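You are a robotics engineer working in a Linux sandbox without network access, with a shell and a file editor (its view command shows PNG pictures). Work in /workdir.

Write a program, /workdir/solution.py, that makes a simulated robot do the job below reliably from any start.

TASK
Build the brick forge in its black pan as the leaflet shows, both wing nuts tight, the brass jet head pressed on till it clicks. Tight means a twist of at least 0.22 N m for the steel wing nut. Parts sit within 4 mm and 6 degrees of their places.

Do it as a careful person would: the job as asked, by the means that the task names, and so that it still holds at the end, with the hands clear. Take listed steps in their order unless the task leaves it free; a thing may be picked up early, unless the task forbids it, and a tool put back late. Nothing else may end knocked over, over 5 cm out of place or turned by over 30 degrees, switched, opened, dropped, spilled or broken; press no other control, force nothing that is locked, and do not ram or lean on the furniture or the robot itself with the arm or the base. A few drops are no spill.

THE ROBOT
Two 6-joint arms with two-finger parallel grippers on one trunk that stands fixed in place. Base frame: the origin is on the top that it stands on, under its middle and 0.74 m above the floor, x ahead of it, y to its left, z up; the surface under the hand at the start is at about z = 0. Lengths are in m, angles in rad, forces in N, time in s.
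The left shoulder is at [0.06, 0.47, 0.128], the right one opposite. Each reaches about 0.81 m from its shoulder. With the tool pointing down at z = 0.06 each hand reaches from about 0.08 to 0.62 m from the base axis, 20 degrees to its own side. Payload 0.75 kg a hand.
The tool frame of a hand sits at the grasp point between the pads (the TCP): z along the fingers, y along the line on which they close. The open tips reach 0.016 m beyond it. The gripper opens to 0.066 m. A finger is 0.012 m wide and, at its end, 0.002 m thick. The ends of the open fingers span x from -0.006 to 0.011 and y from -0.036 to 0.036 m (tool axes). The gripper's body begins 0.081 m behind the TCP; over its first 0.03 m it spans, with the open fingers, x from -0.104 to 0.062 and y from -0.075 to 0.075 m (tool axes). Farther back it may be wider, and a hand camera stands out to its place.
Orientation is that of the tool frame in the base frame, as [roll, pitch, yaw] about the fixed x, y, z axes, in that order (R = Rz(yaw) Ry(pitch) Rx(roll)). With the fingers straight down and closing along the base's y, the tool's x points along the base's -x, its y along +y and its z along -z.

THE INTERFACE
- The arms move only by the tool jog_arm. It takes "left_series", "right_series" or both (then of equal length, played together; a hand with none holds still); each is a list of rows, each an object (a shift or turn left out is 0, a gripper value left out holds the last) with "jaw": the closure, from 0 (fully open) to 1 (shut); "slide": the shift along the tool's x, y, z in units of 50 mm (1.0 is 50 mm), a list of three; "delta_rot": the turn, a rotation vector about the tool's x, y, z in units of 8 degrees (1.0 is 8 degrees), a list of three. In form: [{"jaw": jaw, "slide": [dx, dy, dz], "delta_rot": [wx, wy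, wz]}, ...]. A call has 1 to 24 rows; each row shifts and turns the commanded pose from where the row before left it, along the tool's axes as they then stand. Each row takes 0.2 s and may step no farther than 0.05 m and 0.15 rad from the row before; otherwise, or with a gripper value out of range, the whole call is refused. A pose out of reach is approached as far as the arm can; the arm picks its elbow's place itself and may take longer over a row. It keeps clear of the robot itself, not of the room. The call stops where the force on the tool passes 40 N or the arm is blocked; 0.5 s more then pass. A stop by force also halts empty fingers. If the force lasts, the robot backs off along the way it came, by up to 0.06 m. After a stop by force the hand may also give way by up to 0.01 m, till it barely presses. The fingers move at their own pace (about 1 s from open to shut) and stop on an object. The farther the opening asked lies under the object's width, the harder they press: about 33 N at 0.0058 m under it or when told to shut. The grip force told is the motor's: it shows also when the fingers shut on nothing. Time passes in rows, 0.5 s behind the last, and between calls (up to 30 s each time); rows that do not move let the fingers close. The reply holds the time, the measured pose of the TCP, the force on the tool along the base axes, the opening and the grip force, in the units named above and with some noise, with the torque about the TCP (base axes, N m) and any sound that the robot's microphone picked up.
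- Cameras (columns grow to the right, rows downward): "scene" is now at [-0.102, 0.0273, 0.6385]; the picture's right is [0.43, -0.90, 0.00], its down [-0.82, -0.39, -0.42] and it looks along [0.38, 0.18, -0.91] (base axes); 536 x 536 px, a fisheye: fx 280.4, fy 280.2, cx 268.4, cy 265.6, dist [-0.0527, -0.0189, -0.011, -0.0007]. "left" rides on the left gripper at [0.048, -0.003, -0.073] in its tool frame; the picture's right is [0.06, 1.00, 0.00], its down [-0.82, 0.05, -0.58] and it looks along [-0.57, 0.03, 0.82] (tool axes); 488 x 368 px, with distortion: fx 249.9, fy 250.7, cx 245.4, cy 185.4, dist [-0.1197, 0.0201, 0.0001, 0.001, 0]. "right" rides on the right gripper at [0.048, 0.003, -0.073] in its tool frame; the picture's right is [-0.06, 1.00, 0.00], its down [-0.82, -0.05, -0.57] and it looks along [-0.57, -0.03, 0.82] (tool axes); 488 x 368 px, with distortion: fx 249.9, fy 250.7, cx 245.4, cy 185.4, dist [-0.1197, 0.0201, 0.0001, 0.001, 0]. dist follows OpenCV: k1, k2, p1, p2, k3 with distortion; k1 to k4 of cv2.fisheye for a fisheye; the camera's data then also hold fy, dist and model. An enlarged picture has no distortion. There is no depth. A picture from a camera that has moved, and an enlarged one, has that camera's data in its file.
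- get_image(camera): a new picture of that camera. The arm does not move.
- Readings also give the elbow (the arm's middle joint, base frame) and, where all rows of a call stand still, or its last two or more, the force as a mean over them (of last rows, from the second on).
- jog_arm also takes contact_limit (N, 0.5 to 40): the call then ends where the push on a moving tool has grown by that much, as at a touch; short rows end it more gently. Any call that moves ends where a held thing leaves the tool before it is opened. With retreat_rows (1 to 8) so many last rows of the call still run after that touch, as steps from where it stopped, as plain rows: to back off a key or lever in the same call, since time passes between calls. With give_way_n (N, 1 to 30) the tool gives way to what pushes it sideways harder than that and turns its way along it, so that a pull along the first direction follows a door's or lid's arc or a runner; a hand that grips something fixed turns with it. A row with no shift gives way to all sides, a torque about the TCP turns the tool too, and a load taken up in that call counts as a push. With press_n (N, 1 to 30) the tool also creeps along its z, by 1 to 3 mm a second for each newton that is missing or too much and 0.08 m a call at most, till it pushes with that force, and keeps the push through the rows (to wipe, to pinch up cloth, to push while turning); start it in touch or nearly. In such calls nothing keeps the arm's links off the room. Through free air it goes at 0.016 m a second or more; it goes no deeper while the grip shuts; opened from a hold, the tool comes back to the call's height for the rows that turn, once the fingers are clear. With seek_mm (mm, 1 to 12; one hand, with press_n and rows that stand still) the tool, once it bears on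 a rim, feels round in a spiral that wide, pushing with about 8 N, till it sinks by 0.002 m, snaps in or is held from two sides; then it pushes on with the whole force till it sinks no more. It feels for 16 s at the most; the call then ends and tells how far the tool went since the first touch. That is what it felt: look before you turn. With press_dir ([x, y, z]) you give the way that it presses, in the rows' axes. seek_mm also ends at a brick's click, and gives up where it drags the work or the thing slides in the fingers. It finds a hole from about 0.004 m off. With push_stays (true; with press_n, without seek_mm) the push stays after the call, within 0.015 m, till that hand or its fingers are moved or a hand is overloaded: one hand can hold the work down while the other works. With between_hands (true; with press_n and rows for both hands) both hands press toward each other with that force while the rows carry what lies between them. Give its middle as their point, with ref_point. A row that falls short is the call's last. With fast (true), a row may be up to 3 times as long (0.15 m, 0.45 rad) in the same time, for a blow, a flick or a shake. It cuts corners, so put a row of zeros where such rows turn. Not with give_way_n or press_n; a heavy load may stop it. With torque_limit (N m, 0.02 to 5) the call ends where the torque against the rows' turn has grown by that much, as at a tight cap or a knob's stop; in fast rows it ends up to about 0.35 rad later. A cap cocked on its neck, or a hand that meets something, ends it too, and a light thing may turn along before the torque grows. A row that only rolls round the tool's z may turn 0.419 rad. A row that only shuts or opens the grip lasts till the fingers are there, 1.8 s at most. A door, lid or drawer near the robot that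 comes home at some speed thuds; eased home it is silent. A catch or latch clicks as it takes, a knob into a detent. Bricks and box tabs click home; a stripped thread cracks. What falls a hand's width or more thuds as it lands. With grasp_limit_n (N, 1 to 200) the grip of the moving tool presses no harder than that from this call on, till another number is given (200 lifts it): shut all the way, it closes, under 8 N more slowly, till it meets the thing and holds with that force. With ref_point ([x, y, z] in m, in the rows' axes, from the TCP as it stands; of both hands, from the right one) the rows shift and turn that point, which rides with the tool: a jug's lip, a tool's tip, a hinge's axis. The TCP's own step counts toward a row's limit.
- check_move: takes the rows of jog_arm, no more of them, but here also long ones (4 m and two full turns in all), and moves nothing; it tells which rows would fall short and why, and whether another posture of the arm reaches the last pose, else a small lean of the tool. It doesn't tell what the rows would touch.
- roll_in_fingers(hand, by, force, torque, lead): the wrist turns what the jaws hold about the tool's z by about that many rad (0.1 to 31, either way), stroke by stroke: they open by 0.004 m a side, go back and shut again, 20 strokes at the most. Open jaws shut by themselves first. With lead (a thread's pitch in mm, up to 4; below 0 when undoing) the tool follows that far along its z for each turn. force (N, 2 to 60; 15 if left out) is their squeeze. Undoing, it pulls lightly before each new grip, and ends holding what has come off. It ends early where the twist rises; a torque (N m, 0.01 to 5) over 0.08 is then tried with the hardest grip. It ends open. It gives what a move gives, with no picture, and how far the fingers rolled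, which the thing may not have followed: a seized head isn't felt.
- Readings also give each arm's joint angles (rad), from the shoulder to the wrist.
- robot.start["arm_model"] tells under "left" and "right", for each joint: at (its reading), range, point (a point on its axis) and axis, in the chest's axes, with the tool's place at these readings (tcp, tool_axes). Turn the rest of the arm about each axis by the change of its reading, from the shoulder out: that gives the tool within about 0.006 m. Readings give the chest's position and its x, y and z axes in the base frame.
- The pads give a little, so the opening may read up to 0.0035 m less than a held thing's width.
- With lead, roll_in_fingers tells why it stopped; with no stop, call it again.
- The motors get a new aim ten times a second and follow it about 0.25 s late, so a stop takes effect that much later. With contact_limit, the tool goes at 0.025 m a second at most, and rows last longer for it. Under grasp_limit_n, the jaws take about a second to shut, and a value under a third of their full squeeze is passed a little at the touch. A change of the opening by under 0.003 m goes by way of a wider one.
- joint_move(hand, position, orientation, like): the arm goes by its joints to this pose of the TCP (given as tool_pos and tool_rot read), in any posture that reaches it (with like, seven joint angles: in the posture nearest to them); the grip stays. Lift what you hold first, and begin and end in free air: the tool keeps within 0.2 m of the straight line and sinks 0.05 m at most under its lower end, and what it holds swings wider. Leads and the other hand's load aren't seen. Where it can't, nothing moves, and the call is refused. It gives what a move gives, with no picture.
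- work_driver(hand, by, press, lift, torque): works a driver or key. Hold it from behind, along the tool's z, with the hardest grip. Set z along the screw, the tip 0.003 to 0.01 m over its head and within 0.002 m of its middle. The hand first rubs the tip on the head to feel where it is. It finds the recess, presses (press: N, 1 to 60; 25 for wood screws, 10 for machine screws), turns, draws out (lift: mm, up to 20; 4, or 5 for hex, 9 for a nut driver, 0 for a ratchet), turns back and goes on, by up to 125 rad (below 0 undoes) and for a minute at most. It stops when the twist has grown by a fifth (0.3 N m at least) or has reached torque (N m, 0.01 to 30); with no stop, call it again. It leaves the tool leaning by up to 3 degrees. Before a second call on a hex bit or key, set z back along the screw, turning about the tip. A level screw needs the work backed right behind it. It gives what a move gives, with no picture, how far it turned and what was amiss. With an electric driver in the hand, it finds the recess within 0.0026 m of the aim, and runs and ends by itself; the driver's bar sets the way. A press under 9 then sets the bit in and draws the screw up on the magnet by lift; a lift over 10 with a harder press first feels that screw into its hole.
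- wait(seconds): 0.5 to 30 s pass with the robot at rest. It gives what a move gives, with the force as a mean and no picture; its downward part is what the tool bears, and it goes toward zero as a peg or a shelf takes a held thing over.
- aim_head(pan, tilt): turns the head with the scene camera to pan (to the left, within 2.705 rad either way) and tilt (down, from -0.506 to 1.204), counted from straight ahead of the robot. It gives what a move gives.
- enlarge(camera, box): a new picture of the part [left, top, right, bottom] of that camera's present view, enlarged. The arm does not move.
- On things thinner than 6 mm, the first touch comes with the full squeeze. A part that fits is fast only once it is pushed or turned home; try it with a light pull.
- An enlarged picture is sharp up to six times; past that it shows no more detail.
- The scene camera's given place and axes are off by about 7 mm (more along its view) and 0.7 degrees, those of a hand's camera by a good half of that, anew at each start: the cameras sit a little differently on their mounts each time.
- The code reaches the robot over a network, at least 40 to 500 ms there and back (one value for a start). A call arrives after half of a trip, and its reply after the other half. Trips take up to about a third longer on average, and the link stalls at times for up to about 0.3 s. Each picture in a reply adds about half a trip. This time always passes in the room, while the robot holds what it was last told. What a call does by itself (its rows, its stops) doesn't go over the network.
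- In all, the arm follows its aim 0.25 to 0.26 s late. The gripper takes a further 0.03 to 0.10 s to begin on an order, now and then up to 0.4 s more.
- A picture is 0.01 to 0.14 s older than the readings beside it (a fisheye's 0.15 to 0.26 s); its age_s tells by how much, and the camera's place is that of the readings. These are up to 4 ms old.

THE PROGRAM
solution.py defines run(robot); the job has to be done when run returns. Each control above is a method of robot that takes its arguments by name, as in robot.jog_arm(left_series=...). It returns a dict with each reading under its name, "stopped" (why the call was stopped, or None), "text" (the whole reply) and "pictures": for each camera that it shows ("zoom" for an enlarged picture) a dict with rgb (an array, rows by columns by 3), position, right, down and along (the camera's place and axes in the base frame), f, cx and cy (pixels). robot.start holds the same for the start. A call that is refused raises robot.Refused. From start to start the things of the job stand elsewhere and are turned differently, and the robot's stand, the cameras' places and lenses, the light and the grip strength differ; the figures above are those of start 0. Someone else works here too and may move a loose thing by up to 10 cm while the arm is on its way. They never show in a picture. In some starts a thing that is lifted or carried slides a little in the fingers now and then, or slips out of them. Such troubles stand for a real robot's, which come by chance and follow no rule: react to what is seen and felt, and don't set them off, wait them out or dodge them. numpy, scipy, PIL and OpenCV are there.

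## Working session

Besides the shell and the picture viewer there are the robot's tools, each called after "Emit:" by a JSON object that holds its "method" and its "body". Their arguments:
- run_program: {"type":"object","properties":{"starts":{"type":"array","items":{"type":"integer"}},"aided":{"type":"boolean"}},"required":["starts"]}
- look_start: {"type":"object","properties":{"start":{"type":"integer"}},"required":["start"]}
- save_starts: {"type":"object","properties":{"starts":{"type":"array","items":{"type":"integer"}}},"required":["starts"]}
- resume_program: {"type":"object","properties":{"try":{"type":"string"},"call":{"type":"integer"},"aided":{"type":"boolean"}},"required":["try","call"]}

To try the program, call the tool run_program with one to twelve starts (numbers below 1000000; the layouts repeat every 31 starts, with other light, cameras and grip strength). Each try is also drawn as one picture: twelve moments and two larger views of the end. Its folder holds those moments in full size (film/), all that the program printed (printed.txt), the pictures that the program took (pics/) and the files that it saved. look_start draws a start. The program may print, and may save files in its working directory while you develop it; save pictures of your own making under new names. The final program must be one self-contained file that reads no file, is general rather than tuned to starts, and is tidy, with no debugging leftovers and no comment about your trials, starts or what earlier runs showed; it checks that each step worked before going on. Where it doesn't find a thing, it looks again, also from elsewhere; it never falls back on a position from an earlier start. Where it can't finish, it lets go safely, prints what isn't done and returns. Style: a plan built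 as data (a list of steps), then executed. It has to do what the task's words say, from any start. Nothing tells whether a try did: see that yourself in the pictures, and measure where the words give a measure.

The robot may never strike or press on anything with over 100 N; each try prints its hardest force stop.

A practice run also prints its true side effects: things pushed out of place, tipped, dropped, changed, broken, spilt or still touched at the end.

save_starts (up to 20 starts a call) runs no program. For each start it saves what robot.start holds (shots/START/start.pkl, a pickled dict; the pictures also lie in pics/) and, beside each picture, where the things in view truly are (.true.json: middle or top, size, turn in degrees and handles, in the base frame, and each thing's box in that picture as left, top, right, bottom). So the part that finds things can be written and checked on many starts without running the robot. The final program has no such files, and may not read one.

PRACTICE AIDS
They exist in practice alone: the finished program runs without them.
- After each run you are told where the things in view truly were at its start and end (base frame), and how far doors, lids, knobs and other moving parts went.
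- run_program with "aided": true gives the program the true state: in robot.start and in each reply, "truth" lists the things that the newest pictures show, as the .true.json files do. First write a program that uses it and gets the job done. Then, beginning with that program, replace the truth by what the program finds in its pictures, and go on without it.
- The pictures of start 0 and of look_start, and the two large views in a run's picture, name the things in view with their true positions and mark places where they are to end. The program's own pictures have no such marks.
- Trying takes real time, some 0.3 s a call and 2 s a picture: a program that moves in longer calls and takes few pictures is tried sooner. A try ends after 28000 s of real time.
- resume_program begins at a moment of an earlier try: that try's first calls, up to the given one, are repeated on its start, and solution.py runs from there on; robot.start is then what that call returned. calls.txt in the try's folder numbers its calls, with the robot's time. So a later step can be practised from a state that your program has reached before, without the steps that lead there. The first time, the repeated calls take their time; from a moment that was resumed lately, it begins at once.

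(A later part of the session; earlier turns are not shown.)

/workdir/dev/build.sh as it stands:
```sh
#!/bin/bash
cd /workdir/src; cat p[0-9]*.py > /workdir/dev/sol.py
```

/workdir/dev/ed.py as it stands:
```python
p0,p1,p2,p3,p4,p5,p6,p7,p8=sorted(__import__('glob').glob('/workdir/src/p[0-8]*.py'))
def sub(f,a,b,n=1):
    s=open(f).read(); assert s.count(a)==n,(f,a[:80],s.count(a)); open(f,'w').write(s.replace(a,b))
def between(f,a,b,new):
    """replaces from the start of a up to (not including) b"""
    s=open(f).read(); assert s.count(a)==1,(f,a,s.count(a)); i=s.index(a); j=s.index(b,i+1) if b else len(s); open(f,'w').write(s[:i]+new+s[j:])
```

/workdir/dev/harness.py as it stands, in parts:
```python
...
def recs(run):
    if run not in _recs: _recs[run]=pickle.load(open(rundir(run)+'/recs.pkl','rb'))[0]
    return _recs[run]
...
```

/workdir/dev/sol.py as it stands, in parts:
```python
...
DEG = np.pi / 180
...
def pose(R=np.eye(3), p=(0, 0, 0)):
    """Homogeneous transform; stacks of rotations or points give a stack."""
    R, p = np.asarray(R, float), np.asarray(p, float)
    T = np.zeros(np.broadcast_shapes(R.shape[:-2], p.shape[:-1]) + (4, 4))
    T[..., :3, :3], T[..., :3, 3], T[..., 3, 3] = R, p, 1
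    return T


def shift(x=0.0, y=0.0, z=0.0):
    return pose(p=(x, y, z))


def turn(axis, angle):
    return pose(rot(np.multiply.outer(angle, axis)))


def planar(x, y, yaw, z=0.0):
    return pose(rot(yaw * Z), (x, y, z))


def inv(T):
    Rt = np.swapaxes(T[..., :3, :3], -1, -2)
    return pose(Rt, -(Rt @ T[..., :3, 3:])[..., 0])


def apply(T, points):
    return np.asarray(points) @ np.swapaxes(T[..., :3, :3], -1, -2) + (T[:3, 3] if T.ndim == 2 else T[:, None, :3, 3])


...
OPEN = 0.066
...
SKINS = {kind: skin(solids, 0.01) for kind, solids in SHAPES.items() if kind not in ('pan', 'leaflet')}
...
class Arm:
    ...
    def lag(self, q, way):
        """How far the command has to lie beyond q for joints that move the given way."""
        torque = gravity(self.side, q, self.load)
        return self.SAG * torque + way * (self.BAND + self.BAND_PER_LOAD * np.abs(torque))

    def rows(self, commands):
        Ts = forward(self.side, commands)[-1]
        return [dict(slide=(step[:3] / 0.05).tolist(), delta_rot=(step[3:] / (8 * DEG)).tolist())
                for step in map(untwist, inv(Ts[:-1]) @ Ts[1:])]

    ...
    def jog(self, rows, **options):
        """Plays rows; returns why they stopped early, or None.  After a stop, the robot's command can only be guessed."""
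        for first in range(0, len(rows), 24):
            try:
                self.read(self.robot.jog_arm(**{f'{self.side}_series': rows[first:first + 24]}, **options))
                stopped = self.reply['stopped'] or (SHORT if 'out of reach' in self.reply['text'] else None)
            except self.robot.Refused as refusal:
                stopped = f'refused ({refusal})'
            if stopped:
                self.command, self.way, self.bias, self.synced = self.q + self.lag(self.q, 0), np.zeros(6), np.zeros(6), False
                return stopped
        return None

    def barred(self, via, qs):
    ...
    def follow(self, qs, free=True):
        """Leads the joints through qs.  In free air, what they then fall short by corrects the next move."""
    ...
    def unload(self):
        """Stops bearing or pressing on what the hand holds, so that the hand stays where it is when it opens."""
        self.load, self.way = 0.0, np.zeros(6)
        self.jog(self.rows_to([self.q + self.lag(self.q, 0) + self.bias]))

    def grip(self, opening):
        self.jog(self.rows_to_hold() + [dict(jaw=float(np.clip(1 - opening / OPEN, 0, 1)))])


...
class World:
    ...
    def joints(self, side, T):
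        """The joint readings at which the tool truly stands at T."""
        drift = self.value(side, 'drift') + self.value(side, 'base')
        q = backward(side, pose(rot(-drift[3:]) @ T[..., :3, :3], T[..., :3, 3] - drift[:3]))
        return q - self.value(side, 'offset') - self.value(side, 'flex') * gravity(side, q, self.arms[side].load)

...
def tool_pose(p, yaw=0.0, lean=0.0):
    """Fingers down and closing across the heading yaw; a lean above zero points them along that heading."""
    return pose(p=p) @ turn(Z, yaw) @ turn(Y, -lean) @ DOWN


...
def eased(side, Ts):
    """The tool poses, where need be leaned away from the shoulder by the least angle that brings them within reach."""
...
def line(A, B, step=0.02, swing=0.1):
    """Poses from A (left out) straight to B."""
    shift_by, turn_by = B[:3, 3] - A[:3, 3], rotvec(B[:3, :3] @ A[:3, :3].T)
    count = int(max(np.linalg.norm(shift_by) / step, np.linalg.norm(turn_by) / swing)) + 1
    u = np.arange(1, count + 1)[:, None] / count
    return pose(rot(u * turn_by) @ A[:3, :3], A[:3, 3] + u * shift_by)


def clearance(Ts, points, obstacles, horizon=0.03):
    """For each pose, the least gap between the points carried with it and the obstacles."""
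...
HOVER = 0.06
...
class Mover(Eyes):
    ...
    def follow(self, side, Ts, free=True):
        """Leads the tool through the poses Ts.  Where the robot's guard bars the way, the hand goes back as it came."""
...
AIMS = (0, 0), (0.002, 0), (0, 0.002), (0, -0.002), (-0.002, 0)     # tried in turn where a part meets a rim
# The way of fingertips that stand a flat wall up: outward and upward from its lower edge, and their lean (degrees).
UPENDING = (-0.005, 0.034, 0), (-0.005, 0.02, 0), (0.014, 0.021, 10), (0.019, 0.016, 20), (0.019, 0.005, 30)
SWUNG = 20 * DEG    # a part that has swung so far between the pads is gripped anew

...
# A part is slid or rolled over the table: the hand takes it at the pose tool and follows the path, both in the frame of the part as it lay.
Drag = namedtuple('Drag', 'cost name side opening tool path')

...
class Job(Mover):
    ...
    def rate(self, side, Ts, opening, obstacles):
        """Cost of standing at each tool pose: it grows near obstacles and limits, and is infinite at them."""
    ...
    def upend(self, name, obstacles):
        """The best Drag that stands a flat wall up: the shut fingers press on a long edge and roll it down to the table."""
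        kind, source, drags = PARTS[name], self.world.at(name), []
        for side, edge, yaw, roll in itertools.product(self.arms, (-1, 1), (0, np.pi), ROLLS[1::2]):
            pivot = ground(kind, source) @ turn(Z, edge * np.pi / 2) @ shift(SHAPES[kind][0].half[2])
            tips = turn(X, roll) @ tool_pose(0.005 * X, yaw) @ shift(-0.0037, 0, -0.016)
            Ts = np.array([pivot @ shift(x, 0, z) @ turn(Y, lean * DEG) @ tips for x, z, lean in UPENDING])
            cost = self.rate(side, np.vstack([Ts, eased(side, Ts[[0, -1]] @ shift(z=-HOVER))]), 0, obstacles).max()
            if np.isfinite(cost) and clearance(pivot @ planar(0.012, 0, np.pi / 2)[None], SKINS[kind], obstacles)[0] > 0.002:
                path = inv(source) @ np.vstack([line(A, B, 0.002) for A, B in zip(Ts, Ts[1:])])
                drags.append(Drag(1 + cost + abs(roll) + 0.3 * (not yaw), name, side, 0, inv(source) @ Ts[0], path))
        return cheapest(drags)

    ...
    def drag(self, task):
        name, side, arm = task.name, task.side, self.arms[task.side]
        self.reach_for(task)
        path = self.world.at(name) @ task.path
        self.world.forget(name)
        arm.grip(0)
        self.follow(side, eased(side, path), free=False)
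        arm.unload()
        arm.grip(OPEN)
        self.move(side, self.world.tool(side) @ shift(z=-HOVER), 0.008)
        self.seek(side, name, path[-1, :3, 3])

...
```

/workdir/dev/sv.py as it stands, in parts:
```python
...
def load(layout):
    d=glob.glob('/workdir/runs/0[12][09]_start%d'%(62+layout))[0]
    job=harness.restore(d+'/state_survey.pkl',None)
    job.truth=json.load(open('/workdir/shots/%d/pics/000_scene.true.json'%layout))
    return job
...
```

```bash
cd /workdir/dev && cat > an53.py <<'EOF'
from harness import *
run=sys.argv[1]
for d in sorted(glob.glob('/workdir/runs/%s*'%run)):
    R,M=pickle.load(open(d+'/recs.pkl','rb')); R={r[0]:r for r in R}
    for m in M:
        if not m['free'] and m['rows']>20:
            n=m['n']; s=m['side']; print(d[-8:],n)
            for k in range(n-5,n+4):
                r=R.get(k)
                if r and r[1]=='jog_arm': print('   ',k,len(r[2][s+'_series']),r[3][s+'_tool_pos'],r[3][s+'_tool_rot'],r[3][s+'_contact_force'],r[3].get('heard'))
EOF
python an53.py 053 | head -100; for s in 321 322 329 332; do grep -B3 "contact" ../runs/053_start$s/log.txt | grep -A3 -B3 "mv left 30" | cut -c1-150; done
```

```text
start321 106
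    101 1 [0.4091, 0.3449, 0.0507] [3.074, -0.026, -2.562] [-1.1, 0.2, 1.1] None
    102 1 [0.4088, 0.3453, 0.0501] [3.071, -0.028, -2.56] [0.0, 0.0, 2.1] None
    104 2 [0.4077, 0.3453, 0.0498] [3.068, -0.033, -2.56] [-1.0, 0.6, -0.7] None
    105 24 [0.3896, 0.3311, 0.0396] [3.089, 0.359, -2.562] [-0.9, -1.2, 6.3] None
    106 7 [0.3905, 0.3305, 0.0239] [3.086, 0.55, -2.567] [-0.7, -0.6, 2.2] None
    107 1 [0.3901, 0.3301, 0.0232] [3.084, 0.546, -2.568] [0.8, -1.3, -0.7] None
    108 1 [0.3901, 0.3305, 0.0232] [3.084, 0.548, -2.568] [2.7, -0.9, -1.1] None
    109 8 [0.363, 0.3171, 0.0741] [3.077, 0.544, -2.569] [1.3, 0.1, -3.0] None
start321 146
    141 1 [0.2073, 0.2773, 0.0838] [3.063, 0.023, -2.735] [0.0, 0.4, 1.5] None
    143 4 [0.2068, 0.2771, 0.0496] [3.063, 0.019, -2.74] [-0.2, -0.2, 2.8] None
    145 2 [0.2067, 0.2771, 0.0492] [3.063, 0.02, -2.738] [-0.8, 0.5, 0.0] None
    146 24 [0.2077, 0.2774, 0.0481] [3.068, 0.025, -2.739] [0.4, -0.2, 0.1] None
    148 1 [0.2077, 0.2774, 0.0482] [3.068, 0.026, -2.739] [-0.5, -0.5, 0.3] None
    149 6 [0.2057, 0.277, 0.0878] [3.061, 0.022, -2.738] [0.7, -0.3, -2.8] None
start322 63
    59 4 [0.2736, 0.2355, 0.0497] [-3.105, 0.03, -1.456] [0.5, -0.5, 2.5] None
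    61 2 [0.2732, 0.2364, 0.0494] [-3.108, 0.033, -1.456] [-0.9, 0.6, -0.8] None
    62 24 [0.2783, 0.2038, 0.0331] [-3.084, 0.377, -1.435] [-1.9, 1.9, 3.3] None
    63 7 [0.2797, 0.2028, 0.0211] [-3.074, 0.552, -1.419] [-2.4, 4.3, 0.6] None
    64 1 [0.2796, 0.2028, 0.0212] [-3.074, 0.554, -1.419] [1.3, -2.4, -1.4] None
    65 1 [0.276, 0.2017, 0.0214] [-3.081, 0.555, -1.419] [-0.5, -2.1, 1.6] None
    66 8 [0.2798, 0.1739, 0.0721] [-3.077, 0.561, -1.405] [-1.8, 3.9, -0.1] None
start322 84
    80 4 [0.2748, 0.2389, 0.0495] [-3.117, 0.061, -1.511] [0.3, -0.6, 2.6] None
    82 2 [0.2749, 0.2386, 0.0486] [-3.115, 0.057, -1.511] [2.3, -2.4, -0.5] None
    83 24 [0.2772, 0.2084, 0.0321] [-3.086, 0.396, -1.501] [-1.8, 2.4, 2.0] None
    84 7 [0.2792, 0.2077, 0.0214] [-3.07, 0.579, -1.475] [-4.0, 5.5, 5.3] None
    85 1 [0.2792, 0.2076, 0.0214] [-3.07, 0.579, -1.477] [-0.9, -1.0, -0.6] None
    86 1 [0.2761, 0.2066, 0.0217] [-3.075, 0.581, -1.482] [0.0, -1.2, -0.4] None
    87 8 [0.2774, 0.1777, 0.072] [-3.067, 0.583, -1.466] [-2.3, 5.5, 0.3] None
start325 63
    59 4 [0.1493, 0.2211, 0.0515] [-3.136, 0.035, -2.538] [0.3, -1.4, 1.3] None
    60 1 [0.1486, 0.2225, 0.0497] [-3.138, 0.036, -2.538] [0.4, 0.3, 1.7] None
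    62 2 [0.1487, 0.2236, 0.0495] [3.14, 0.036, -2.539] [-1.1, 1.7, -1.3] None
    63 24 [0.1484, 0.2231, 0.0483] [-3.131, 0.031, -2.536] [-0.5, 1.8, 0.0] None
    65 1 [0.1487, 0.2231, 0.0484] [-3.131, 0.033, -2.534] [-0.1, 1.3, -0.3] None
    66 6 [0.1499, 0.223, 0.0871] [-3.136, 0.04, -2.531] [-0.1, -0.1, -3.3] None
start326 65
    60 4 [0.0486, 0.2213, 0.0508] [-2.614, -0.016, -1.553] [-0.4, -0.8, 2.2] None
    61 1 [0.049, 0.2217, 0.0498] [-2.614, -0.016, -1.555] [-1.7, -1.6, 2.6] None
    63 2 [0.0493, 0.222, 0.0496] [-2.614, -0.014, -1.553] [0.2, 1.1, -0.5] None
    64 24 [0.0517, 0.1946, 0.0307] [-2.614, 0.344, -1.548] [1.3, 4.9, 0.1] None
    65 7 [0.0524, 0.1926, 0.0188] [-2.607, 0.517, -1.547] [1.6, 3.7, 0.4] None
    66 1 [0.0532, 0.1927, 0.0189] [-2.607, 0.519, -1.545] [0.3, 2.0, 0.3] None
    67 1 [0.0787, 0.1866, 0.0335] [-2.559, 0.503, -1.506] [15.0, -0.3, 23.9] None
    68 8 [0.0497, 0.1619, 0.0748] [-2.555, 0.511, -1.503] [1.3, 2.9, 0.1] None
start326 85
    80 4 [0.0477, 0.2218, 0.051] [-2.618, -0.039, -1.571] [-0.9, -0.3, 1.9] None
    81 1 [0.0494, 0.2224, 0.0495] [-2.614, -0.028, -1.569] [-0.3, 0.6, 0.9] None
    83 2 [0.0495, 0.2225, 0.0495] [-2.613, -0.028, -1.567] [-1.1, -1.9, -1.2] None
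    84 24 [0.0499, 0.1931, 0.0314] [-2.608, 0.334, -1.574] [1.4, 2.4, 0.8] None
    85 6 [0.0513, 0.1932, 0.0203] [-2.607, 0.489, -1.574] [0.8, 3.6, 1.2] None
    86 1 [0.0514, 0.1934, 0.0204] [-2.609, 0.49, -1.576] [-1.7, -4.1, -1.3] None
    87 1 [0.0747, 0.1875, 0.0337] [-2.564, 0.475, -1.539] [14.1, -0.8, 25.5] None
    88 8 [0.0461, 0.1653, 0.0782] [-2.564, 0.48, -1.54] [1.8, 2.5, -1.6] None
start327 62
    57 3 [0.2874, 0.2931, 0.0855] [-3.131, 0.068, -2.232] [0.6, -0.2, 1.1] None
    59 4 [0.2866, 0.2931, 0.0496] [-3.135, 0.061, -2.234] [0.7, -0.5, 2.3] None
    61 2 [0.2864, 0.2932, 0.0491] [-3.135, 0.063, -2.234] [0.3, -0.3, 0.4] None
    62 24 [0.2872, 0.2922, 0.0477] [-3.124, 0.061, -2.241] [-0.4, 0.1, 0.0] None
    64 1 [0.2872, 0.2923, 0.0476] [-3.124, 0.061, -2.241] [0.1, 0.6, 0.8] None
    65 5 [0.2864, 0.2938, 0.0855] [-3.135, 0.068, -2.236] [0.9, -0.2, -3.3] None
start327 109
    104 3 [0.0309, 0.2419, 0.0842] [2.934, 0.057, 2.038] [-1.1, 0.0, 2.7] None
    106 4 [0.0358, 0.245, 0.0504] [2.929, 0.051, 2.03] [-0.7, 0.0, 3.1] None
    108 2 [0.0364, 0.2451, 0.0493] [2.93, 0.046, 2.028] [-0.3, -0.9, -1.2] None
    109 24 [0.0395, 0.2465, 0.0494] [2.923, 0.051, 2.035] [0.5, 0.7, 1.9] None
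    111 1 [0.037, 0.246, 0.049] [2.932, 0.049, 2.031] [-0.4, -1.0, 2.4] None
    112 5 [0.0302, 0.2439, 0.0868] [2.934, 0.047, 2.03] [-0.3, 0.2, -4.3] None
start329 70
    68 2 [0.5332, 0.2354, 0.049] [3.093, 0.015, -2.397] [-0.1, -0.3, -0.5] None
    69 24 [0.5155, 0.2143, 0.0329] [3.092, 0.374, -2.41] [5.1, -4.3, -1.3] None
    70 7 [0.5153, 0.2124, 0.0219] [3.088, 0.55, -2.415] [-0.4, 0.4, 0.9] None
    71 1 [0.5159, 0.2122, 0.0225] [3.088, 0.552, -2.414] [-2.9, 2.8, 0.1] None
    72 1 [0.5164, 0.2123, 0.0241] [3.088, 0.553, -2.415] [-0.6, 0.5, -0.9] None
    73 8 [0.4955, 0.1915, 0.0741] [3.082, 0.558, -2.414] [0.9, -0.4, -2.2] None
start329 94
    89 1 [0.5386, 0.2435, 0.0489] [3.105, -0.005, -2.401] [-3.0, 1.8, -1.1] None
    90 1 [0.5391, 0.2439, 0.0501] [3.105, -0.007, -2.407] [-5.9, 2.5, -0.9] None
    92 2 [0.5408, 0.243, 0.0509] [3.112, -0.004, -2.405] [5.4, -2.9, 0.2] None
    93 24 [0.5205, 0.2224, 0.0351] [3.11, 0.349, -2.41] [5.9, -4.1, -0.7] None
    94 7 [0.5198, 0.2224, 0.0214] [3.105, 0.529, -2.412] [1.0, -1.7, 1.8] None
    95 1 [0.5194, 0.2219, 0.02] [3.105, 0.525, -2.412] [1.7, -1.3, -1.1] None
    96 1 [0.5195, 0.222, 0.0203] [3.107, 0.527, -2.41] [1.1, -0.8, -0.9] None
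    97 8 [0.4972, 0.2022, 0.071] [3.112, 0.529, -2.408] [1.0, 0.4, -3.5] None
start329 132
    128 4 [0.2746, 0.3206, 0.0484] [3.14, 0.007, -1.838] [1.0, -0.4, 3.2] None
    129 1 [0.2738, 0.3209, 0.0494] [3.129, 0.009, -1.838] [0.4, 1.1, -2.6] None
    131 2 [0.2739, 0.3204, 0.0495] [3.131, 0.009, -1.838] [2.5, -1.7, -0.6] None
    132 24 [0.2747, 0.3203, 0.0478] [3.142, 0.005, -1.84] [0.3, 0.8, 3.0] None
    134 1 [0.2749, 0.3202, 0.048] [3.142, 0.003, -1.84] [0.4, -0.7, 0.9] None
    135 5 [0.2738, 0.3215, 0.085] [3.135, 0.009, -1.84] [-0.1, -0.4, -2.7] None
start330 65
    60 1 [0.1795, 0.2585, 0.0501] [3.117, -0.016, 2.733] [1.2, -1.0, 1.2] None
    61 1 [0.1759, 0.2593, 0.0494] [3.109, -0.023, 2.725] [-0.1, 0.1, 0.6] None
    62 1 [0.177, 0.2594, 0.0495] [3.108, -0.026, 2.735] [-1.1, 0.8, -0.3] None
    64 2 [0.1771, 0.2592, 0.0496] [3.11, -0.024, 2.735] [0.9, -2.0, 0.4] None
    65 24 [0.1779, 0.2589, 0.0478] [3.119, -0.007, 2.73] [-0.3, 2.2, 2.2] None
[61 126]   mv left 4 err [-0.8, 1.2, 0.5, 0.0, 0.0, -0.1] F [-0.4, -0.2, 0.9] 
[62 126]   mv left 1 err [0.1, 0.3, 1.2, -0.2, 0.1, -0.0] F [-0.4, 4.4, -0.6] 
[63 126] look left | first wall 0.95/86   TRUE d[-3, 4, 0] tilt 90/90
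[66 135]   mv left 30 err [0.9, 0.1, -0.3, 0.0, 0.0, 0.1] F [-0.8, 0.4, 3.8] contact
--
[82 157]   mv left 4 err [0.1, 1.4, -0.2, 0.1, -0.0, 0.2] F [-0.3, -0.6, 2.3] 
[83 158]   mv left 1 err [0.1, 0.7, 1.3, -0.0, -0.0, -0.3] F [0.3, 0.3, 0.7] 
```

```bash
cd /workdir/dev && cat > e53.py <<'EOF'
from ed import *
sub(p3,'''            if stopped:
                self.command, self.way, self.bias, self.synced = self.q + self.lag(self.q, 0), np.zeros(6), np.zeros(6), False
                return stopped
        return None
''','''            if stopped or 'press_n' in options:
                self.command, self.way, self.bias, self.synced = self.q + self.lag(self.q, 0), np.zeros(6), np.zeros(6), False
                return stopped
        return None

    def press(self, qs, force):
        """Leads the joints through qs, in one call, while the tool creeps along its z to keep up this force."""
        return self.jog(self.rows(qs), press_n=force)
''')
sub(p3,"After a stop, the robot's command can only be guessed.","After a stop or a press, the robot's command can only be guessed.")
sub(p7,'''# The way of fingertips that stand a flat wall up: outward and upward from its lower edge, and their lean (degrees).
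UPENDING = (-0.005, 0.034, 0), (-0.005, 0.02, 0), (0.014, 0.021, 10), (0.019, 0.016, 20), (0.019, 0.005, 30)
''','''# The way of fingertips that stand a flat wall up, row by row: how far they are beyond its edge, and their lean.
UPENDING = [(np.interp(row, (3, 18), (-0.005, 0.03)), np.interp(row, (7, 20), (0, 30 * DEG))) for row in range(25)]
''')
sub(p7,"Drag = namedtuple('Drag', 'cost name side opening tool path')","Drag = namedtuple('Drag', 'cost name side opening tool path press', defaults=(0,))")
sub(p7,'''            tips = turn(X, roll) @ tool_pose(0.005 * X, yaw) @ shift(-0.0037, 0, -0.016)
            Ts = np.array([pivot @ shift(x, 0, z) @ turn(Y, lean * DEG) @ tips for x, z, lean in UPENDING])
            cost = self.rate(side, np.vstack([Ts, eased(side, Ts[[0, -1]] @ shift(z=-HOVER))]), 0, obstacles).max()
            if np.isfinite(cost) and clearance(pivot @ planar(0.012, 0, np.pi / 2)[None], SKINS[kind], obstacles)[0] > 0.002:
                path = inv(source) @ np.vstack([line(A, B, 0.002) for A, B in zip(Ts, Ts[1:])])
                drags.append(Drag(1 + cost + abs(roll) + 0.3 * (not yaw), name, side, 0, inv(source) @ Ts[0], path))
''','''            tips = turn(X, roll) @ tool_pose(0 * Z, yaw) @ shift(-0.0037, 0, -0.016)
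            Ts = np.array([pivot @ shift(x, 0, 0.034) @ turn(Y, lean) @ tips for x, lean in UPENDING])
            stops = [Ts[0], shift(z=-0.028) @ Ts[-1], *eased(side, Ts[[0, -1]] @ shift(z=-HOVER))]
            cost = 1 + self.rate(side, np.array(stops), 0, obstacles).max() + abs(roll) + 0.3 * (not yaw)
            if np.isfinite(cost) and clearance(pivot @ planar(0.012, 0, np.pi / 2)[None], SKINS[kind], obstacles)[0] > 0.002:
                drags.append(Drag(cost, name, side, 0, inv(source) @ Ts[0], inv(source) @ Ts, press=10))
''')
sub(p7,'''        self.follow(side, eased(side, path), free=False)
        arm.unload()
        arm.grip(OPEN)
''','''        if task.press:
            arm.press(self.world.joints(side, path), task.press)
        else:
            self.follow(side, eased(side, path), free=False)
            arm.unload()
            arm.grip(OPEN)
''')
EOF
python e53.py && cd .. && bash dev/build.sh && cp dev/run_upend.py solution.py
```

```text
(no output)
```

Emit:
{"method": "run_program", "body": {"starts": [321,322,326,327,329,332], "aided": true}}

```text
start 321: the program ran to its end; ended at 357 s after 190 calls; force stops 0; side effects: none; picture: runs/054_start321/film.png
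truly, at the start (base frame, m): orange hearth tile middle [0.144, 0.065, 0.013], turned -173.0 degrees; back wall brick middle [0.551, 0.024, 0.043], turned 107.0 degrees; long wall brick middle [0.185, 0.26, 0.043], turned 23.0 degrees; long wall brick middle [0.393, 0.331, 0.043], turned -147.0 degrees; orange door brick middle [0.086, -0.241, 0.028], turned -144.0 degrees; forge roof middle [0.38, -0.236, 0.031], turned 98.0 degrees; burner tube middle [0.352, -0.414, 0.058], turned 93.0 degrees; steel wing nut middle [0.21, -0.08, 0.013], turned 21.0 degrees; steel wing nut middle [0.382, 0.191, 0.013], turned 74.0 degrees; brass jet head middle [0.126, -0.356, 0.027], turned 32.0 degrees; leaflet middle [0.607, -0.315, 0.133], turned -87.0 degrees
truly, at the end (base frame, m): orange hearth tile middle [0.144, 0.065, 0.013], turned -173.0 degrees; back wall brick middle [0.551, 0.024, 0.043], turned 107.0 degrees; long wall brick middle [0.222, 0.274, 0.016], turned -158.0 degrees; long wall brick middle [0.433, 0.357, 0.016], turned 33.0 degrees; orange door brick middle [0.086, -0.241, 0.028], turned -144.0 degrees; forge roof middle [0.38, -0.236, 0.031], turned 98.0 degrees; burner tube middle [0.352, -0.414, 0.058], turned 93.0 degrees; steel wing nut middle [0.21, -0.08, 0.013], turned 21.0 degrees; steel wing nut middle [0.382, 0.191, 0.013], turned 74.0 degrees; brass jet head middle [0.126, -0.356, 0.027], turned 32.0 degrees; leaflet middle [0.607, -0.315, 0.133], turned -87.0 degrees
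[97] first wall att 1 ([0.439, 0.361, 0.016], -147.0, 90)  TRUE d[10, -9, -1] tilt 90/90
[97] upend left cost 1.00 tilt 0
[114] first wall att 1 ([0.436, 0.359, 0.016], -147.0, 90)  TRUE d[11, -8, -1] tilt 90/90
[114] upend left cost 1.00 tilt 0
[134] first wall att 1 ([0.433, 0.357, 0.016], 33.0, 90)  TRUE d[11, -8, -1] tilt 90/90
[155] second wall att 1 ([0.234, 0.281, 0.016], -157.0, 90)  TRUE d[9, -5, -1] tilt 90/90
[155] upend left cost 1.00 tilt 0
[172] second wall att 1 ([0.228, 0.278, 0.016], -157.0, 90)  TRUE d[10, -6, -1] tilt 90/90
[172] upend left cost 1.00 tilt 0
[190] second wall att 1 ([0.222, 0.274, 0.016], -158.0, 90)  TRUE d[10, -6, -1] tilt 90/90
cpu 88 sim 343 calls 190 wall 17:13:56-17:21:44

start 322: the program ran to its end; ended at 140 s after 65 calls; force stops 0; side effects: none; picture: runs/054_start322/film.png
truly, at the start (base frame, m): orange hearth tile middle [0.401, 0.181, 0.013], turned -13.0 degrees; back wall brick middle [0.272, 0.212, 0.043], turned -174.0 degrees; long wall brick middle [0.096, 0.246, 0.043], turned -55.0 degrees; long wall brick middle [0.233, 0.462, 0.043], turned -160.0 degrees; orange door brick middle [0.181, -0.113, 0.028], turned -31.0 degrees; forge roof middle [0.376, -0.197, 0.031], turned -4.0 degrees; burner tube middle [0.196, -0.23, 0.058], turned 42.0 degrees; steel wing nut middle [0.151, 0.092, 0.013], turned -102.0 degrees; steel wing nut middle [0.382, 0.437, 0.013], turned -8.0 degrees; brass jet head middle [0.404, -0.366, 0.027], turned -167.0 degrees; leaflet middle [0.62, -0.286, 0.133], turned -93.0 degrees
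truly, at the end (base frame, m): orange hearth tile middle [0.401, 0.181, 0.013], turned -13.0 degrees; back wall brick middle [0.27, 0.226, 0.043], turned -178.0 degrees; long wall brick middle [0.096, 0.246, 0.043], turned -55.0 degrees; long wall brick middle [0.233, 0.462, 0.043], turned -160.0 degrees; orange door brick middle [0.181, -0.113, 0.028], turned -31.0 degrees; forge roof middle [0.376, -0.197, 0.031], turned -4.0 degrees; burner tube middle [0.196, -0.23, 0.058], turned 42.0 degrees; steel wing nut middle [0.151, 0.092, 0.013], turned -102.0 degrees; steel wing nut middle [0.382, 0.437, 0.013], turned -8.0 degrees; brass jet head middle [0.404, -0.366, 0.027], turned -167.0 degrees
[48] back wall att 1 ([0.266, 0.265, 0.016], -174.0, 90)  TRUE d[-4, -4, -1] tilt 90/90
[48] upend left cost 1.30 tilt 0
[65] back wall att 0 ([0.27, 0.226, 0.043], -178.0, 0)  TRUE d[-4, -5, -1] tilt 0/0
cpu 30 sim 137 calls 65 wall 17:13:54-17:17:12

start 326: the program ran to its end; ended at 180 s after 84 calls; force stops 0; side effects: none; picture: runs/054_start326/film.png
truly, at the start (base frame, m): orange hearth tile middle [0.355, 0.293, 0.013], turned -93.0 degrees; back wall brick middle [0.546, 0.198, 0.043], turned 12.0 degrees; long wall brick middle [0.165, 0.071, 0.043], turned -130.0 degrees; long wall brick middle [0.06, 0.211, 0.043], turned -89.0 degrees; orange door brick middle [0.172, -0.266, 0.028], turned 61.0 degrees; forge roof middle [0.374, -0.256, 0.031], turned -168.0 degrees; burner tube middle [0.428, -0.408, 0.058], turned -164.0 degrees; steel wing nut middle [0.256, 0.381, 0.013], turned -172.0 degrees; steel wing nut middle [0.282, 0.155, 0.013], turned 103.0 degrees; brass jet head middle [0.159, -0.341, 0.027], turned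 132.0 degrees; leaflet middle [0.611, -0.331, 0.133], turned -90.0 degrees
truly, at the end (base frame, m): orange hearth tile middle [0.355, 0.293, 0.013], turned -93.0 degrees; back wall brick middle [0.546, 0.198, 0.043], turned 12.0 degrees; long wall brick middle [0.165, 0.071, 0.043], turned -130.0 degrees; long wall brick middle [0.06, 0.257, 0.016], turned 91.0 degrees; orange door brick middle [0.172, -0.266, 0.028], turned 61.0 degrees; forge roof middle [0.374, -0.256, 0.031], turned -168.0 degrees; burner tube middle [0.428, -0.408, 0.058], turned -164.0 degrees; steel wing nut middle [0.256, 0.381, 0.013], turned -172.0 degrees; steel wing nut middle [0.282, 0.155, 0.013], turned 103.0 degrees; brass jet head middle [0.159, -0.341, 0.027], turned 132.0 degrees; leaflet middle [0.611, -0.331, 0.133], turned -90.0 degrees
[50] first wall att 1 ([0.059, 0.269, 0.016], 91.0, 90)  TRUE d[1, 1, -1] tilt 90/90
[50] upend left cost 2.09 tilt 20
[68] first wall att 1 ([0.059, 0.263, 0.016], 91.0, 90)  TRUE d[0, 1, -1] tilt 90/90
[68] upend left cost 2.53 tilt 20
[84] first wall att 1 ([0.06, 0.257, 0.016], 91.0, 90)  TRUE d[-1, 1, -1] tilt 90/90
cpu 56 sim 167 calls 84 wall 17:14:08-17:18:34

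start 327: the program ran to its end; ended at 245 s after 144 calls; force stops 0; side effects: none; picture: runs/054_start327/film.png
truly, at the start (base frame, m): orange hearth tile middle [0.554, 0.235, 0.013], turned 163.0 degrees; back wall brick middle [0.567, 0.053, 0.043], turned 167.0 degrees; long wall brick middle [0.086, 0.176, 0.043], turned -58.0 degrees; long wall brick middle [0.276, 0.281, 0.043], turned -123.0 degrees; orange door brick middle [0.123, -0.317, 0.028], turned 105.0 degrees; forge roof middle [0.391, -0.239, 0.031], turned 172.0 degrees; burner tube middle [0.303, -0.406, 0.058], turned -44.0 degrees; steel wing nut middle [0.206, 0.139, 0.013], turned -124.0 degrees; steel wing nut middle [0.216, 0.406, 0.013], turned -115.0 degrees; brass jet head middle [0.177, -0.099, 0.027], turned -152.0 degrees; leaflet middle [0.629, -0.224, 0.133], turned -89.0 degrees
truly, at the end (base frame, m): orange hearth tile middle [0.554, 0.235, 0.013], turned 163.0 degrees; back wall brick middle [0.567, 0.053, 0.043], turned 167.0 degrees; long wall brick middle [0.054, 0.227, 0.016], turned -59.0 degrees; long wall brick middle [0.306, 0.326, 0.016], turned 48.0 degrees; orange door brick middle [0.123, -0.317, 0.028], turned 105.0 degrees; forge roof middle [0.391, -0.239, 0.031], turned 172.0 degrees; burner tube middle [0.303, -0.406, 0.058], turned -44.0 degrees; steel wing nut middle [0.206, 0.139, 0.013], turned -124.0 degrees; steel wing nut middle [0.216, 0.406, 0.013], turned -115.0 degrees; brass jet head middle [0.177, -0.099, 0.027], turned -152.0 degrees
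[51] first wall att 1 ([0.306, 0.327, 0.016], 57.0, 90)  TRUE d[0, -4, -1] tilt 90/90
[51] upend left cost 1.00 tilt 0
[69] first wall att 1 ([0.306, 0.326, 0.016], -120.0, 90)  TRUE d[-2, -4, -1] tilt 90/90
[69] upend left cost 1.00 tilt 0
[87] first wall att 1 ([0.306, 0.326, 0.016], 48.0, 90)  TRUE d[-2, -4, -1] tilt 90/90
[107] second wall att 1 ([0.056, 0.225, 0.016], 122.0, 90)  TRUE d[-2, -3, -1] tilt 90/90
[107] upend left cost 1.17 tilt 10
[125] second wall att 1 ([0.055, 0.226, 0.016], 122.0, 90)  TRUE d[-2, -3, -1] tilt 90/90
[125] upend left cost 1.17 tilt 10
[144] second wall att 1 ([0.054, 0.227, 0.016], -59.0, 90)  TRUE d[-2, -3, -1] tilt 90/90
cpu 70 sim 240 calls 144 wall 17:14:10-17:20:05

start 329: the program ran to its end; ended at 278 s after 145 calls; force stops 0; side effects: none; picture: runs/054_start329/film.png
truly, at the start (base frame, m): orange hearth tile middle [0.365, 0.152, 0.013], turned 79.0 degrees; back wall brick middle [0.32, 0.431, 0.043], turned -7.0 degrees; long wall brick middle [0.27, 0.303, 0.043], turned -102.0 degrees; long wall brick middle [0.527, 0.231, 0.043], turned 45.0 degrees; orange door brick middle [0.192, -0.064, 0.028], turned -145.0 degrees; forge roof middle [0.4, -0.285, 0.031], turned -90.0 degrees; burner tube middle [0.318, -0.43, 0.058], turned 178.0 degrees; steel wing nut middle [0.161, 0.084, 0.013], turned 112.0 degrees; steel wing nut middle [0.037, 0.186, 0.013], turned -135.0 degrees; brass jet head middle [0.202, -0.219, 0.027], turned 84.0 degrees; leaflet middle [0.619, -0.234, 0.133], turned -93.0 degrees
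truly, at the end (base frame, m): orange hearth tile middle [0.365, 0.152, 0.013], turned 79.0 degrees; back wall brick middle [0.32, 0.431, 0.043], turned -7.0 degrees; long wall brick middle [0.28, 0.352, 0.016], turned -101.0 degrees; long wall brick middle [0.565, 0.27, 0.016], turned -134.0 degrees; orange door brick middle [0.192, -0.064, 0.028], turned -145.0 degrees; forge roof middle [0.4, -0.285, 0.031], turned -90.0 degrees; burner tube middle [0.318, -0.43, 0.058], turned 178.0 degrees; steel wing nut middle [0.161, 0.084, 0.013], turned 112.0 degrees; steel wing nut middle [0.037, 0.186, 0.013], turned -135.0 degrees; brass jet head middle [0.202, -0.219, 0.027], turned 84.0 degrees
[50] first wall att 1 ([0.565, 0.27, 0.016], 45.0, 90)  TRUE d[17, -5, -1] tilt 90/90
[50] upend left cost 1.00 tilt 0
[69] first wall att 1 ([0.565, 0.27, 0.016], 44.0, 90)  TRUE d[14, 2, -1] tilt 90/90
[69] upend left cost 1.00 tilt 0
[89] first wall att 1 ([0.565, 0.27, 0.016], -134.0, 90)  TRUE d[14, 2, -1] tilt 90/90
[109] second wall att 1 ([0.282, 0.359, 0.016], -102.0, 90)  TRUE d[12, -2, -1] tilt 90/90
[109] upend left cost 1.05 tilt 0
[126] second wall att 1 ([0.281, 0.354, 0.016], 78.0, 90)  TRUE d[12, -2, -1] tilt 90/90
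[126] upend left cost 1.05 tilt 0
[145] second wall att 1 ([0.28, 0.352, 0.016], -101.0, 90)  TRUE d[11, -2, -1] tilt 90/90
cpu 82 sim 261 calls 145 wall 17:13:53-17:20:27

start 332: the program ran to its end; ended at 261 s after 143 calls; force stops 0; side effects: none; picture: runs/054_start332/film.png
truly, at the start (base frame, m): orange hearth tile middle [0.364, 0.184, 0.013], turned 91.0 degrees; back wall brick middle [0.614, 0.153, 0.043], turned -138.0 degrees; long wall brick middle [0.209, 0.105, 0.043], turned -18.0 degrees; long wall brick middle [0.308, 0.33, 0.043], turned 8.0 degrees; orange door brick middle [0.168, -0.12, 0.028], turned -40.0 degrees; forge roof middle [0.375, -0.257, 0.031], turned 178.0 degrees; burner tube middle [0.11, -0.193, 0.015], turned -58.0 degrees; steel wing nut middle [0.602, 0.378, 0.013], turned -1.0 degrees; steel wing nut middle [0.095, -0.027, 0.013], turned 12.0 degrees; brass jet head middle [0.345, -0.439, 0.027], turned 114.0 degrees; leaflet middle [0.601, -0.244, 0.133], turned -88.0 degrees
truly, at the end (base frame, m): orange hearth tile middle [0.364, 0.184, 0.013], turned 91.0 degrees; back wall brick middle [0.614, 0.153, 0.043], turned -138.0 degrees; long wall brick middle [0.148, 0.123, 0.016], turned 162.0 degrees; long wall brick middle [0.353, 0.336, 0.016], turned -172.0 degrees; orange door brick middle [0.168, -0.12, 0.028], turned -40.0 degrees; forge roof middle [0.375, -0.257, 0.031], turned 178.0 degrees; burner tube middle [0.11, -0.193, 0.015], turned -58.0 degrees; steel wing nut middle [0.602, 0.378, 0.013], turned -1.0 degrees; steel wing nut middle [0.095, -0.027, 0.013], turned 12.0 degrees; brass jet head middle [0.345, -0.439, 0.027], turned 114.0 degrees
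[50] first wall att 1 ([0.362, 0.337, 0.016], 8.0, 90)  TRUE d[-3, 6, -1] tilt 90/90
[50] upend left cost 1.00 tilt 0
[68] first wall att 1 ([0.358, 0.337, 0.016], -172.0, 90)  TRUE d[-5, 4, -1] tilt 90/90
[68] upend left cost 1.00 tilt 0
[87] first wall att 1 ([0.353, 0.336, 0.016], -172.0, 90)  TRUE d[-5, 5, -1] tilt 90/90
[109] second wall att 1 ([0.157, 0.121, 0.016], 162.0, 90)  TRUE d[-4, 3, -1] tilt 90/90
[109] upend left cost 1.00 tilt 0
[125] second wall att 1 ([0.154, 0.122, 0.016], 162.0, 90)  TRUE d[-3, 2, -1] tilt 90/90
[125] upend left cost 1.00 tilt 0
[143] second wall att 1 ([0.148, 0.123, 0.016], 162.0, 90)  TRUE d[-3, 2, -1] tilt 90/90
cpu 74 sim 256 calls 143 wall 17:13:54-17:20:14
```

```bash
cd /workdir/dev && cat > an54.py <<'EOF'
from harness import *
run=sys.argv[1]; first=True
for d in sorted(glob.glob('/workdir/runs/%s*'%run)):
    R,M=pickle.load(open(d+'/recs.pkl','rb'))
    for i,r in enumerate(R):
        if 'press_n' in r[2]:
            s='left' if 'left_series' in r[2] else 'right'
            p=[x for x in R[:i] if x[1]=='jog_arm'][-1]
            T=[pose(Rotation.from_euler('xyz',x[3][s+'_tool_rot']).as_matrix(),np.array(x[3][s+'_tool_pos'])) for x in (p,r)]
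            tip=[apply(t,np.array([0.0037,0,0.016])) for t in T]
            print(d[-3:],r[0],'tip moved (tool axes)',(T[0][:3,:3].T@(tip[1]-tip[0])*1e3).round(1),'z',tip[0][2].round(4),tip[1][2].round(4),r[3][s+'_contact_force'],r[3].get('heard'),'dt %.1f'%(r[3]['time_s']-R[i-1][3]['time_s']))
            if first: print(r[3]['text']); first=False
EOF
python an54.py 054; ls ../runs/054_start327/film | head -20
```

```text
321 110 tip moved (tool axes) [ 9.  -3.2 25.9] z 0.0332 0.0072 [-10.7, 1.6, 15.6] None dt 5.5
time_s: 202.1
left_tool_pos: [0.3971, 0.3358, 0.0226]
left_tool_rot: [3.089, 0.581, -2.567]
left_contact_force: [-10.7, 1.6, 15.6]
left_mean force: [-2.31, -0.09, 5.54]
left_torque: [-0.07, 0.25, 0.0]
left_opening: 0.0
left_gripper_force: 23.7
left_joint angles: [0.679, 0.202, 0.0, 2.194, -0.845, 0.799, 1.89]
left_elbow: [0.1524, 0.3935, 0.4125]
right_tool_pos: [0.2843, -0.5052, 0.3212]
right_tool_rot: [3.122, -0.014, 2.922]
right_contact_force: [-0.3, -0.2, -0.4]
right_mean force: [-0.11, 0.01, -0.33]
right_torque: [-0.03, -0.01, 0.04]
right_opening: 0.0662
right_gripper_force: 0.1
right_joint angles: [-0.173, -0.379, 0.0, 1.637, 0.021, 1.897, 0.052]
right_elbow: [0.0065, -0.4602, 0.4284]
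left joints allow a turn about the tool's z of: [4.887, -1.047]
chest position: [-0.0001, 0.0002, 0.128]
chest axes: [[1.0, 0.0, 0.0002], [0.0, 1.0, 0.0002], [-0.0002, -0.0002, 1.0]]
head pan, tilt: [0.002, 1.101]
321 130 tip moved (tool axes) [ 8.4 -4.6 26. ] z 0.0336 0.0074 [-10.6, 0.2, 18.3] None dt 5.5
321 168 tip moved (tool axes) [ 13.7 -10.1  23.5] z 0.0339 0.0095 [-0.3, 0.3, 5.8] None dt 5.5
321 186 tip moved (tool axes) [ 11.6 -10.1  23.5] z 0.0334 0.0092 [-2.1, -0.3, 10.0] None dt 5.5
322 61 tip moved (tool axes) [28.7 -3.8 26.7] z 0.0328 0.0054 [0.3, -2.4, 2.1] None dt 5.8
326 64 tip moved (tool axes) [24.6 -0.6 34.4] z 0.0356 0.0043 [-4.8, -2.2, 22.7] None dt 5.5
326 80 tip moved (tool axes) [24.6  0.5 33.9] z 0.0363 0.0046 [-4.2, -4.1, 20.7] None dt 5.5
327 65 tip moved (tool axes) [25.1 -9.6 26.5] z 0.0334 0.0055 [-6.5, 7.8, 14.8] None dt 5.4
327 83 tip moved (tool axes) [28.  -9.2 26.8] z 0.034 0.0057 [-3.3, 3.3, 4.7] None dt 5.4
327 121 tip moved (tool axes) [ 24.8 -14.7  16.9] z 0.0343 0.0136 [-1.8, -0.5, 2.0] None dt 5.4
327 140 tip moved (tool axes) [ 24.3 -13.6  17.4] z 0.0345 0.0143 [-0.3, 0.6, 2.2] None dt 5.4
329 65 tip moved (tool axes) [20.  -6.  28.5] z 0.0332 0.0042 [-8.0, 1.6, 14.2] None dt 5.5
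329 85 tip moved (tool axes) [20.9 -6.4 27.5] z 0.0325 0.0044 [-7.4, 1.7, 13.5] None dt 5.6
329 122 tip moved (tool axes) [19.4 -6.3 30.3] z 0.0352 0.0047 [-8.3, -1.3, 23.6] None dt 5.6
329 141 tip moved (tool axes) [25.7 -7.7 17.2] z 0.0354 0.018 [0.1, -1.2, 2.5] None dt 5.5
332 64 tip moved (tool axes) [ 28.8 -10.4  20.1] z 0.035 0.0139 [-0.8, 0.4, 1.9] None dt 5.4
332 83 tip moved (tool axes) [ 29.6 -10.7  18.9] z 0.035 0.0156 [0.3, -0.7, 2.5] None dt 5.5
332 121 tip moved (tool axes) [ 25.8 -10.4  30.6] z 0.0378 0.0064 [-7.2, 12.5, 24.2] None dt 5.4
332 139 tip moved (tool axes) [ 24.9 -11.   29.4] z 0.0367 0.0066 [-7.0, 12.6, 23.6] None dt 5.4
00_0s.png
01_7s.png
02_45s.png
03_60s.png
04_78s.png
05_91s.png
06_112s.png
07_132s.png
08_167s.png
09_187s.png
10_226s.png
11_245s.png
```

```bash
cd /workdir/dev && cat > an55.py <<'EOF'
from harness import *
for d in sorted(glob.glob('/workdir/runs/053*')):
    R,M=pickle.load(open(d+'/recs.pkl','rb')); R={r[0]:r for r in R}
    for m in M:
        if not m['free'] and m['rows']>20 and not m['stop']:
            n=m['n']; s=m['side']; print(d[-8:],n)
            for k in range(n-2,n+2):
                r=R.get(k)
                if r and r[1]=='jog_arm':
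                    p=np.array(r[3][s+'_tool_pos']); t=min([t for t in r[3].get('truth') or [] if 'wall' in t['name']],key=lambda t:np.linalg.norm(p-t['centre']),default=None)
                    print('   ',k,p,t and (t['centre'],t['tilt'],t['foot_top_z']))
EOF
python an55.py | head -60
```

```text
start321 106
    104 [0.41 0.35 0.05] ([0.439, 0.361, 0.016], 90, [0.0, 0.032])
    105 [0.39 0.33 0.04] ([0.421, 0.348, 0.039], 45, [-0.002, 0.081])
    106 [0.39 0.33 0.02] ([0.408, 0.34, 0.044], 13, [-0.001, 0.09])
    107 [0.39 0.33 0.02] ([0.407, 0.339, 0.044], 12, [0.0, 0.089])
start322 63
    61 [0.27 0.24 0.05] ([0.265, 0.27, 0.016], 90, [0.0, 0.032])
    62 [0.28 0.2  0.03] ([0.27, 0.24, 0.044], 26, [-0.001, 0.089])
    63 [0.28 0.2  0.02] ([0.268, 0.275, 0.016], 90, [0.0, 0.032])
    64 [0.28 0.2  0.02] ([0.268, 0.275, 0.016], 90, [0.0, 0.032])
start322 84
    82 [0.27 0.24 0.05] ([0.268, 0.275, 0.016], 90, [0.0, 0.032])
    83 [0.28 0.21 0.03] ([0.27, 0.246, 0.044], 26, [-0.001, 0.089])
    84 [0.28 0.21 0.02] ([0.271, 0.281, 0.016], 90, [0.0, 0.032])
    85 [0.28 0.21 0.02] ([0.271, 0.281, 0.016], 90, [0.0, 0.032])
start326 65
    63 [0.05 0.22 0.05] ([0.059, 0.265, 0.016], 90, [0.0, 0.032])
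    64 [0.05 0.19 0.03] ([0.061, 0.265, 0.016], 90, [0.0, 0.032])
    65 [0.05 0.19 0.02] ([0.061, 0.265, 0.016], 90, [0.0, 0.032])
    66 [0.05 0.19 0.02] ([0.061, 0.265, 0.016], 90, [0.0, 0.032])
start326 85
    83 [0.05 0.22 0.05] ([0.061, 0.265, 0.016], 90, [0.0, 0.032])
    84 [0.05 0.19 0.03] ([0.062, 0.264, 0.025], 76, [-0.001, 0.051])
    85 [0.05 0.19 0.02] ([0.062, 0.266, 0.016], 90, [0.0, 0.032])
    86 [0.05 0.19 0.02] ([0.062, 0.266, 0.016], 90, [0.0, 0.032])
start329 70
    68 [0.53 0.24 0.05] ([0.565, 0.27, 0.016], 90, [0.0, 0.032])
    69 [0.52 0.21 0.03] ([0.565, 0.27, 0.016], 90, [0.0, 0.032])
    70 [0.52 0.21 0.02] ([0.565, 0.27, 0.016], 90, [0.0, 0.032])
    71 [0.52 0.21 0.02] ([0.565, 0.27, 0.016], 90, [0.0, 0.032])
start329 94
    92 [0.54 0.24 0.05] ([0.565, 0.27, 0.016], 90, [0.0, 0.032])
    93 [0.52 0.22 0.04] ([0.565, 0.269, 0.016], 90, [0.0, 0.032])
    94 [0.52 0.22 0.02] ([0.565, 0.269, 0.016], 90, [0.0, 0.032])
    95 [0.52 0.22 0.02] ([0.565, 0.269, 0.016], 90, [0.0, 0.032])
start332 66
    64 [0.12 0.13 0.05] ([0.156, 0.121, 0.016], 90, [0.0, 0.032])
    65 [0.08 0.13 0.03] ([0.124, 0.131, 0.044], 156, [-0.001, 0.09])
    66 [0.08 0.13 0.02] ([0.166, 0.118, 0.016], 90, [0.0, 0.032])
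    67 [0.08 0.13 0.02] ([0.166, 0.118, 0.016], 90, [0.0, 0.032])
start332 87
    85 [0.13 0.12 0.05] ([0.166, 0.118, 0.016], 90, [0.0, 0.032])
    86 [0.09 0.13 0.04] ([0.137, 0.127, 0.043], 148, [-0.001, 0.088])
    87 [0.09 0.13 0.02] ([0.173, 0.116, 0.016], 90, [0.0, 0.032])
    88 [0.09 0.13 0.02] ([0.173, 0.116, 0.016], 90, [0.0, 0.032])
```

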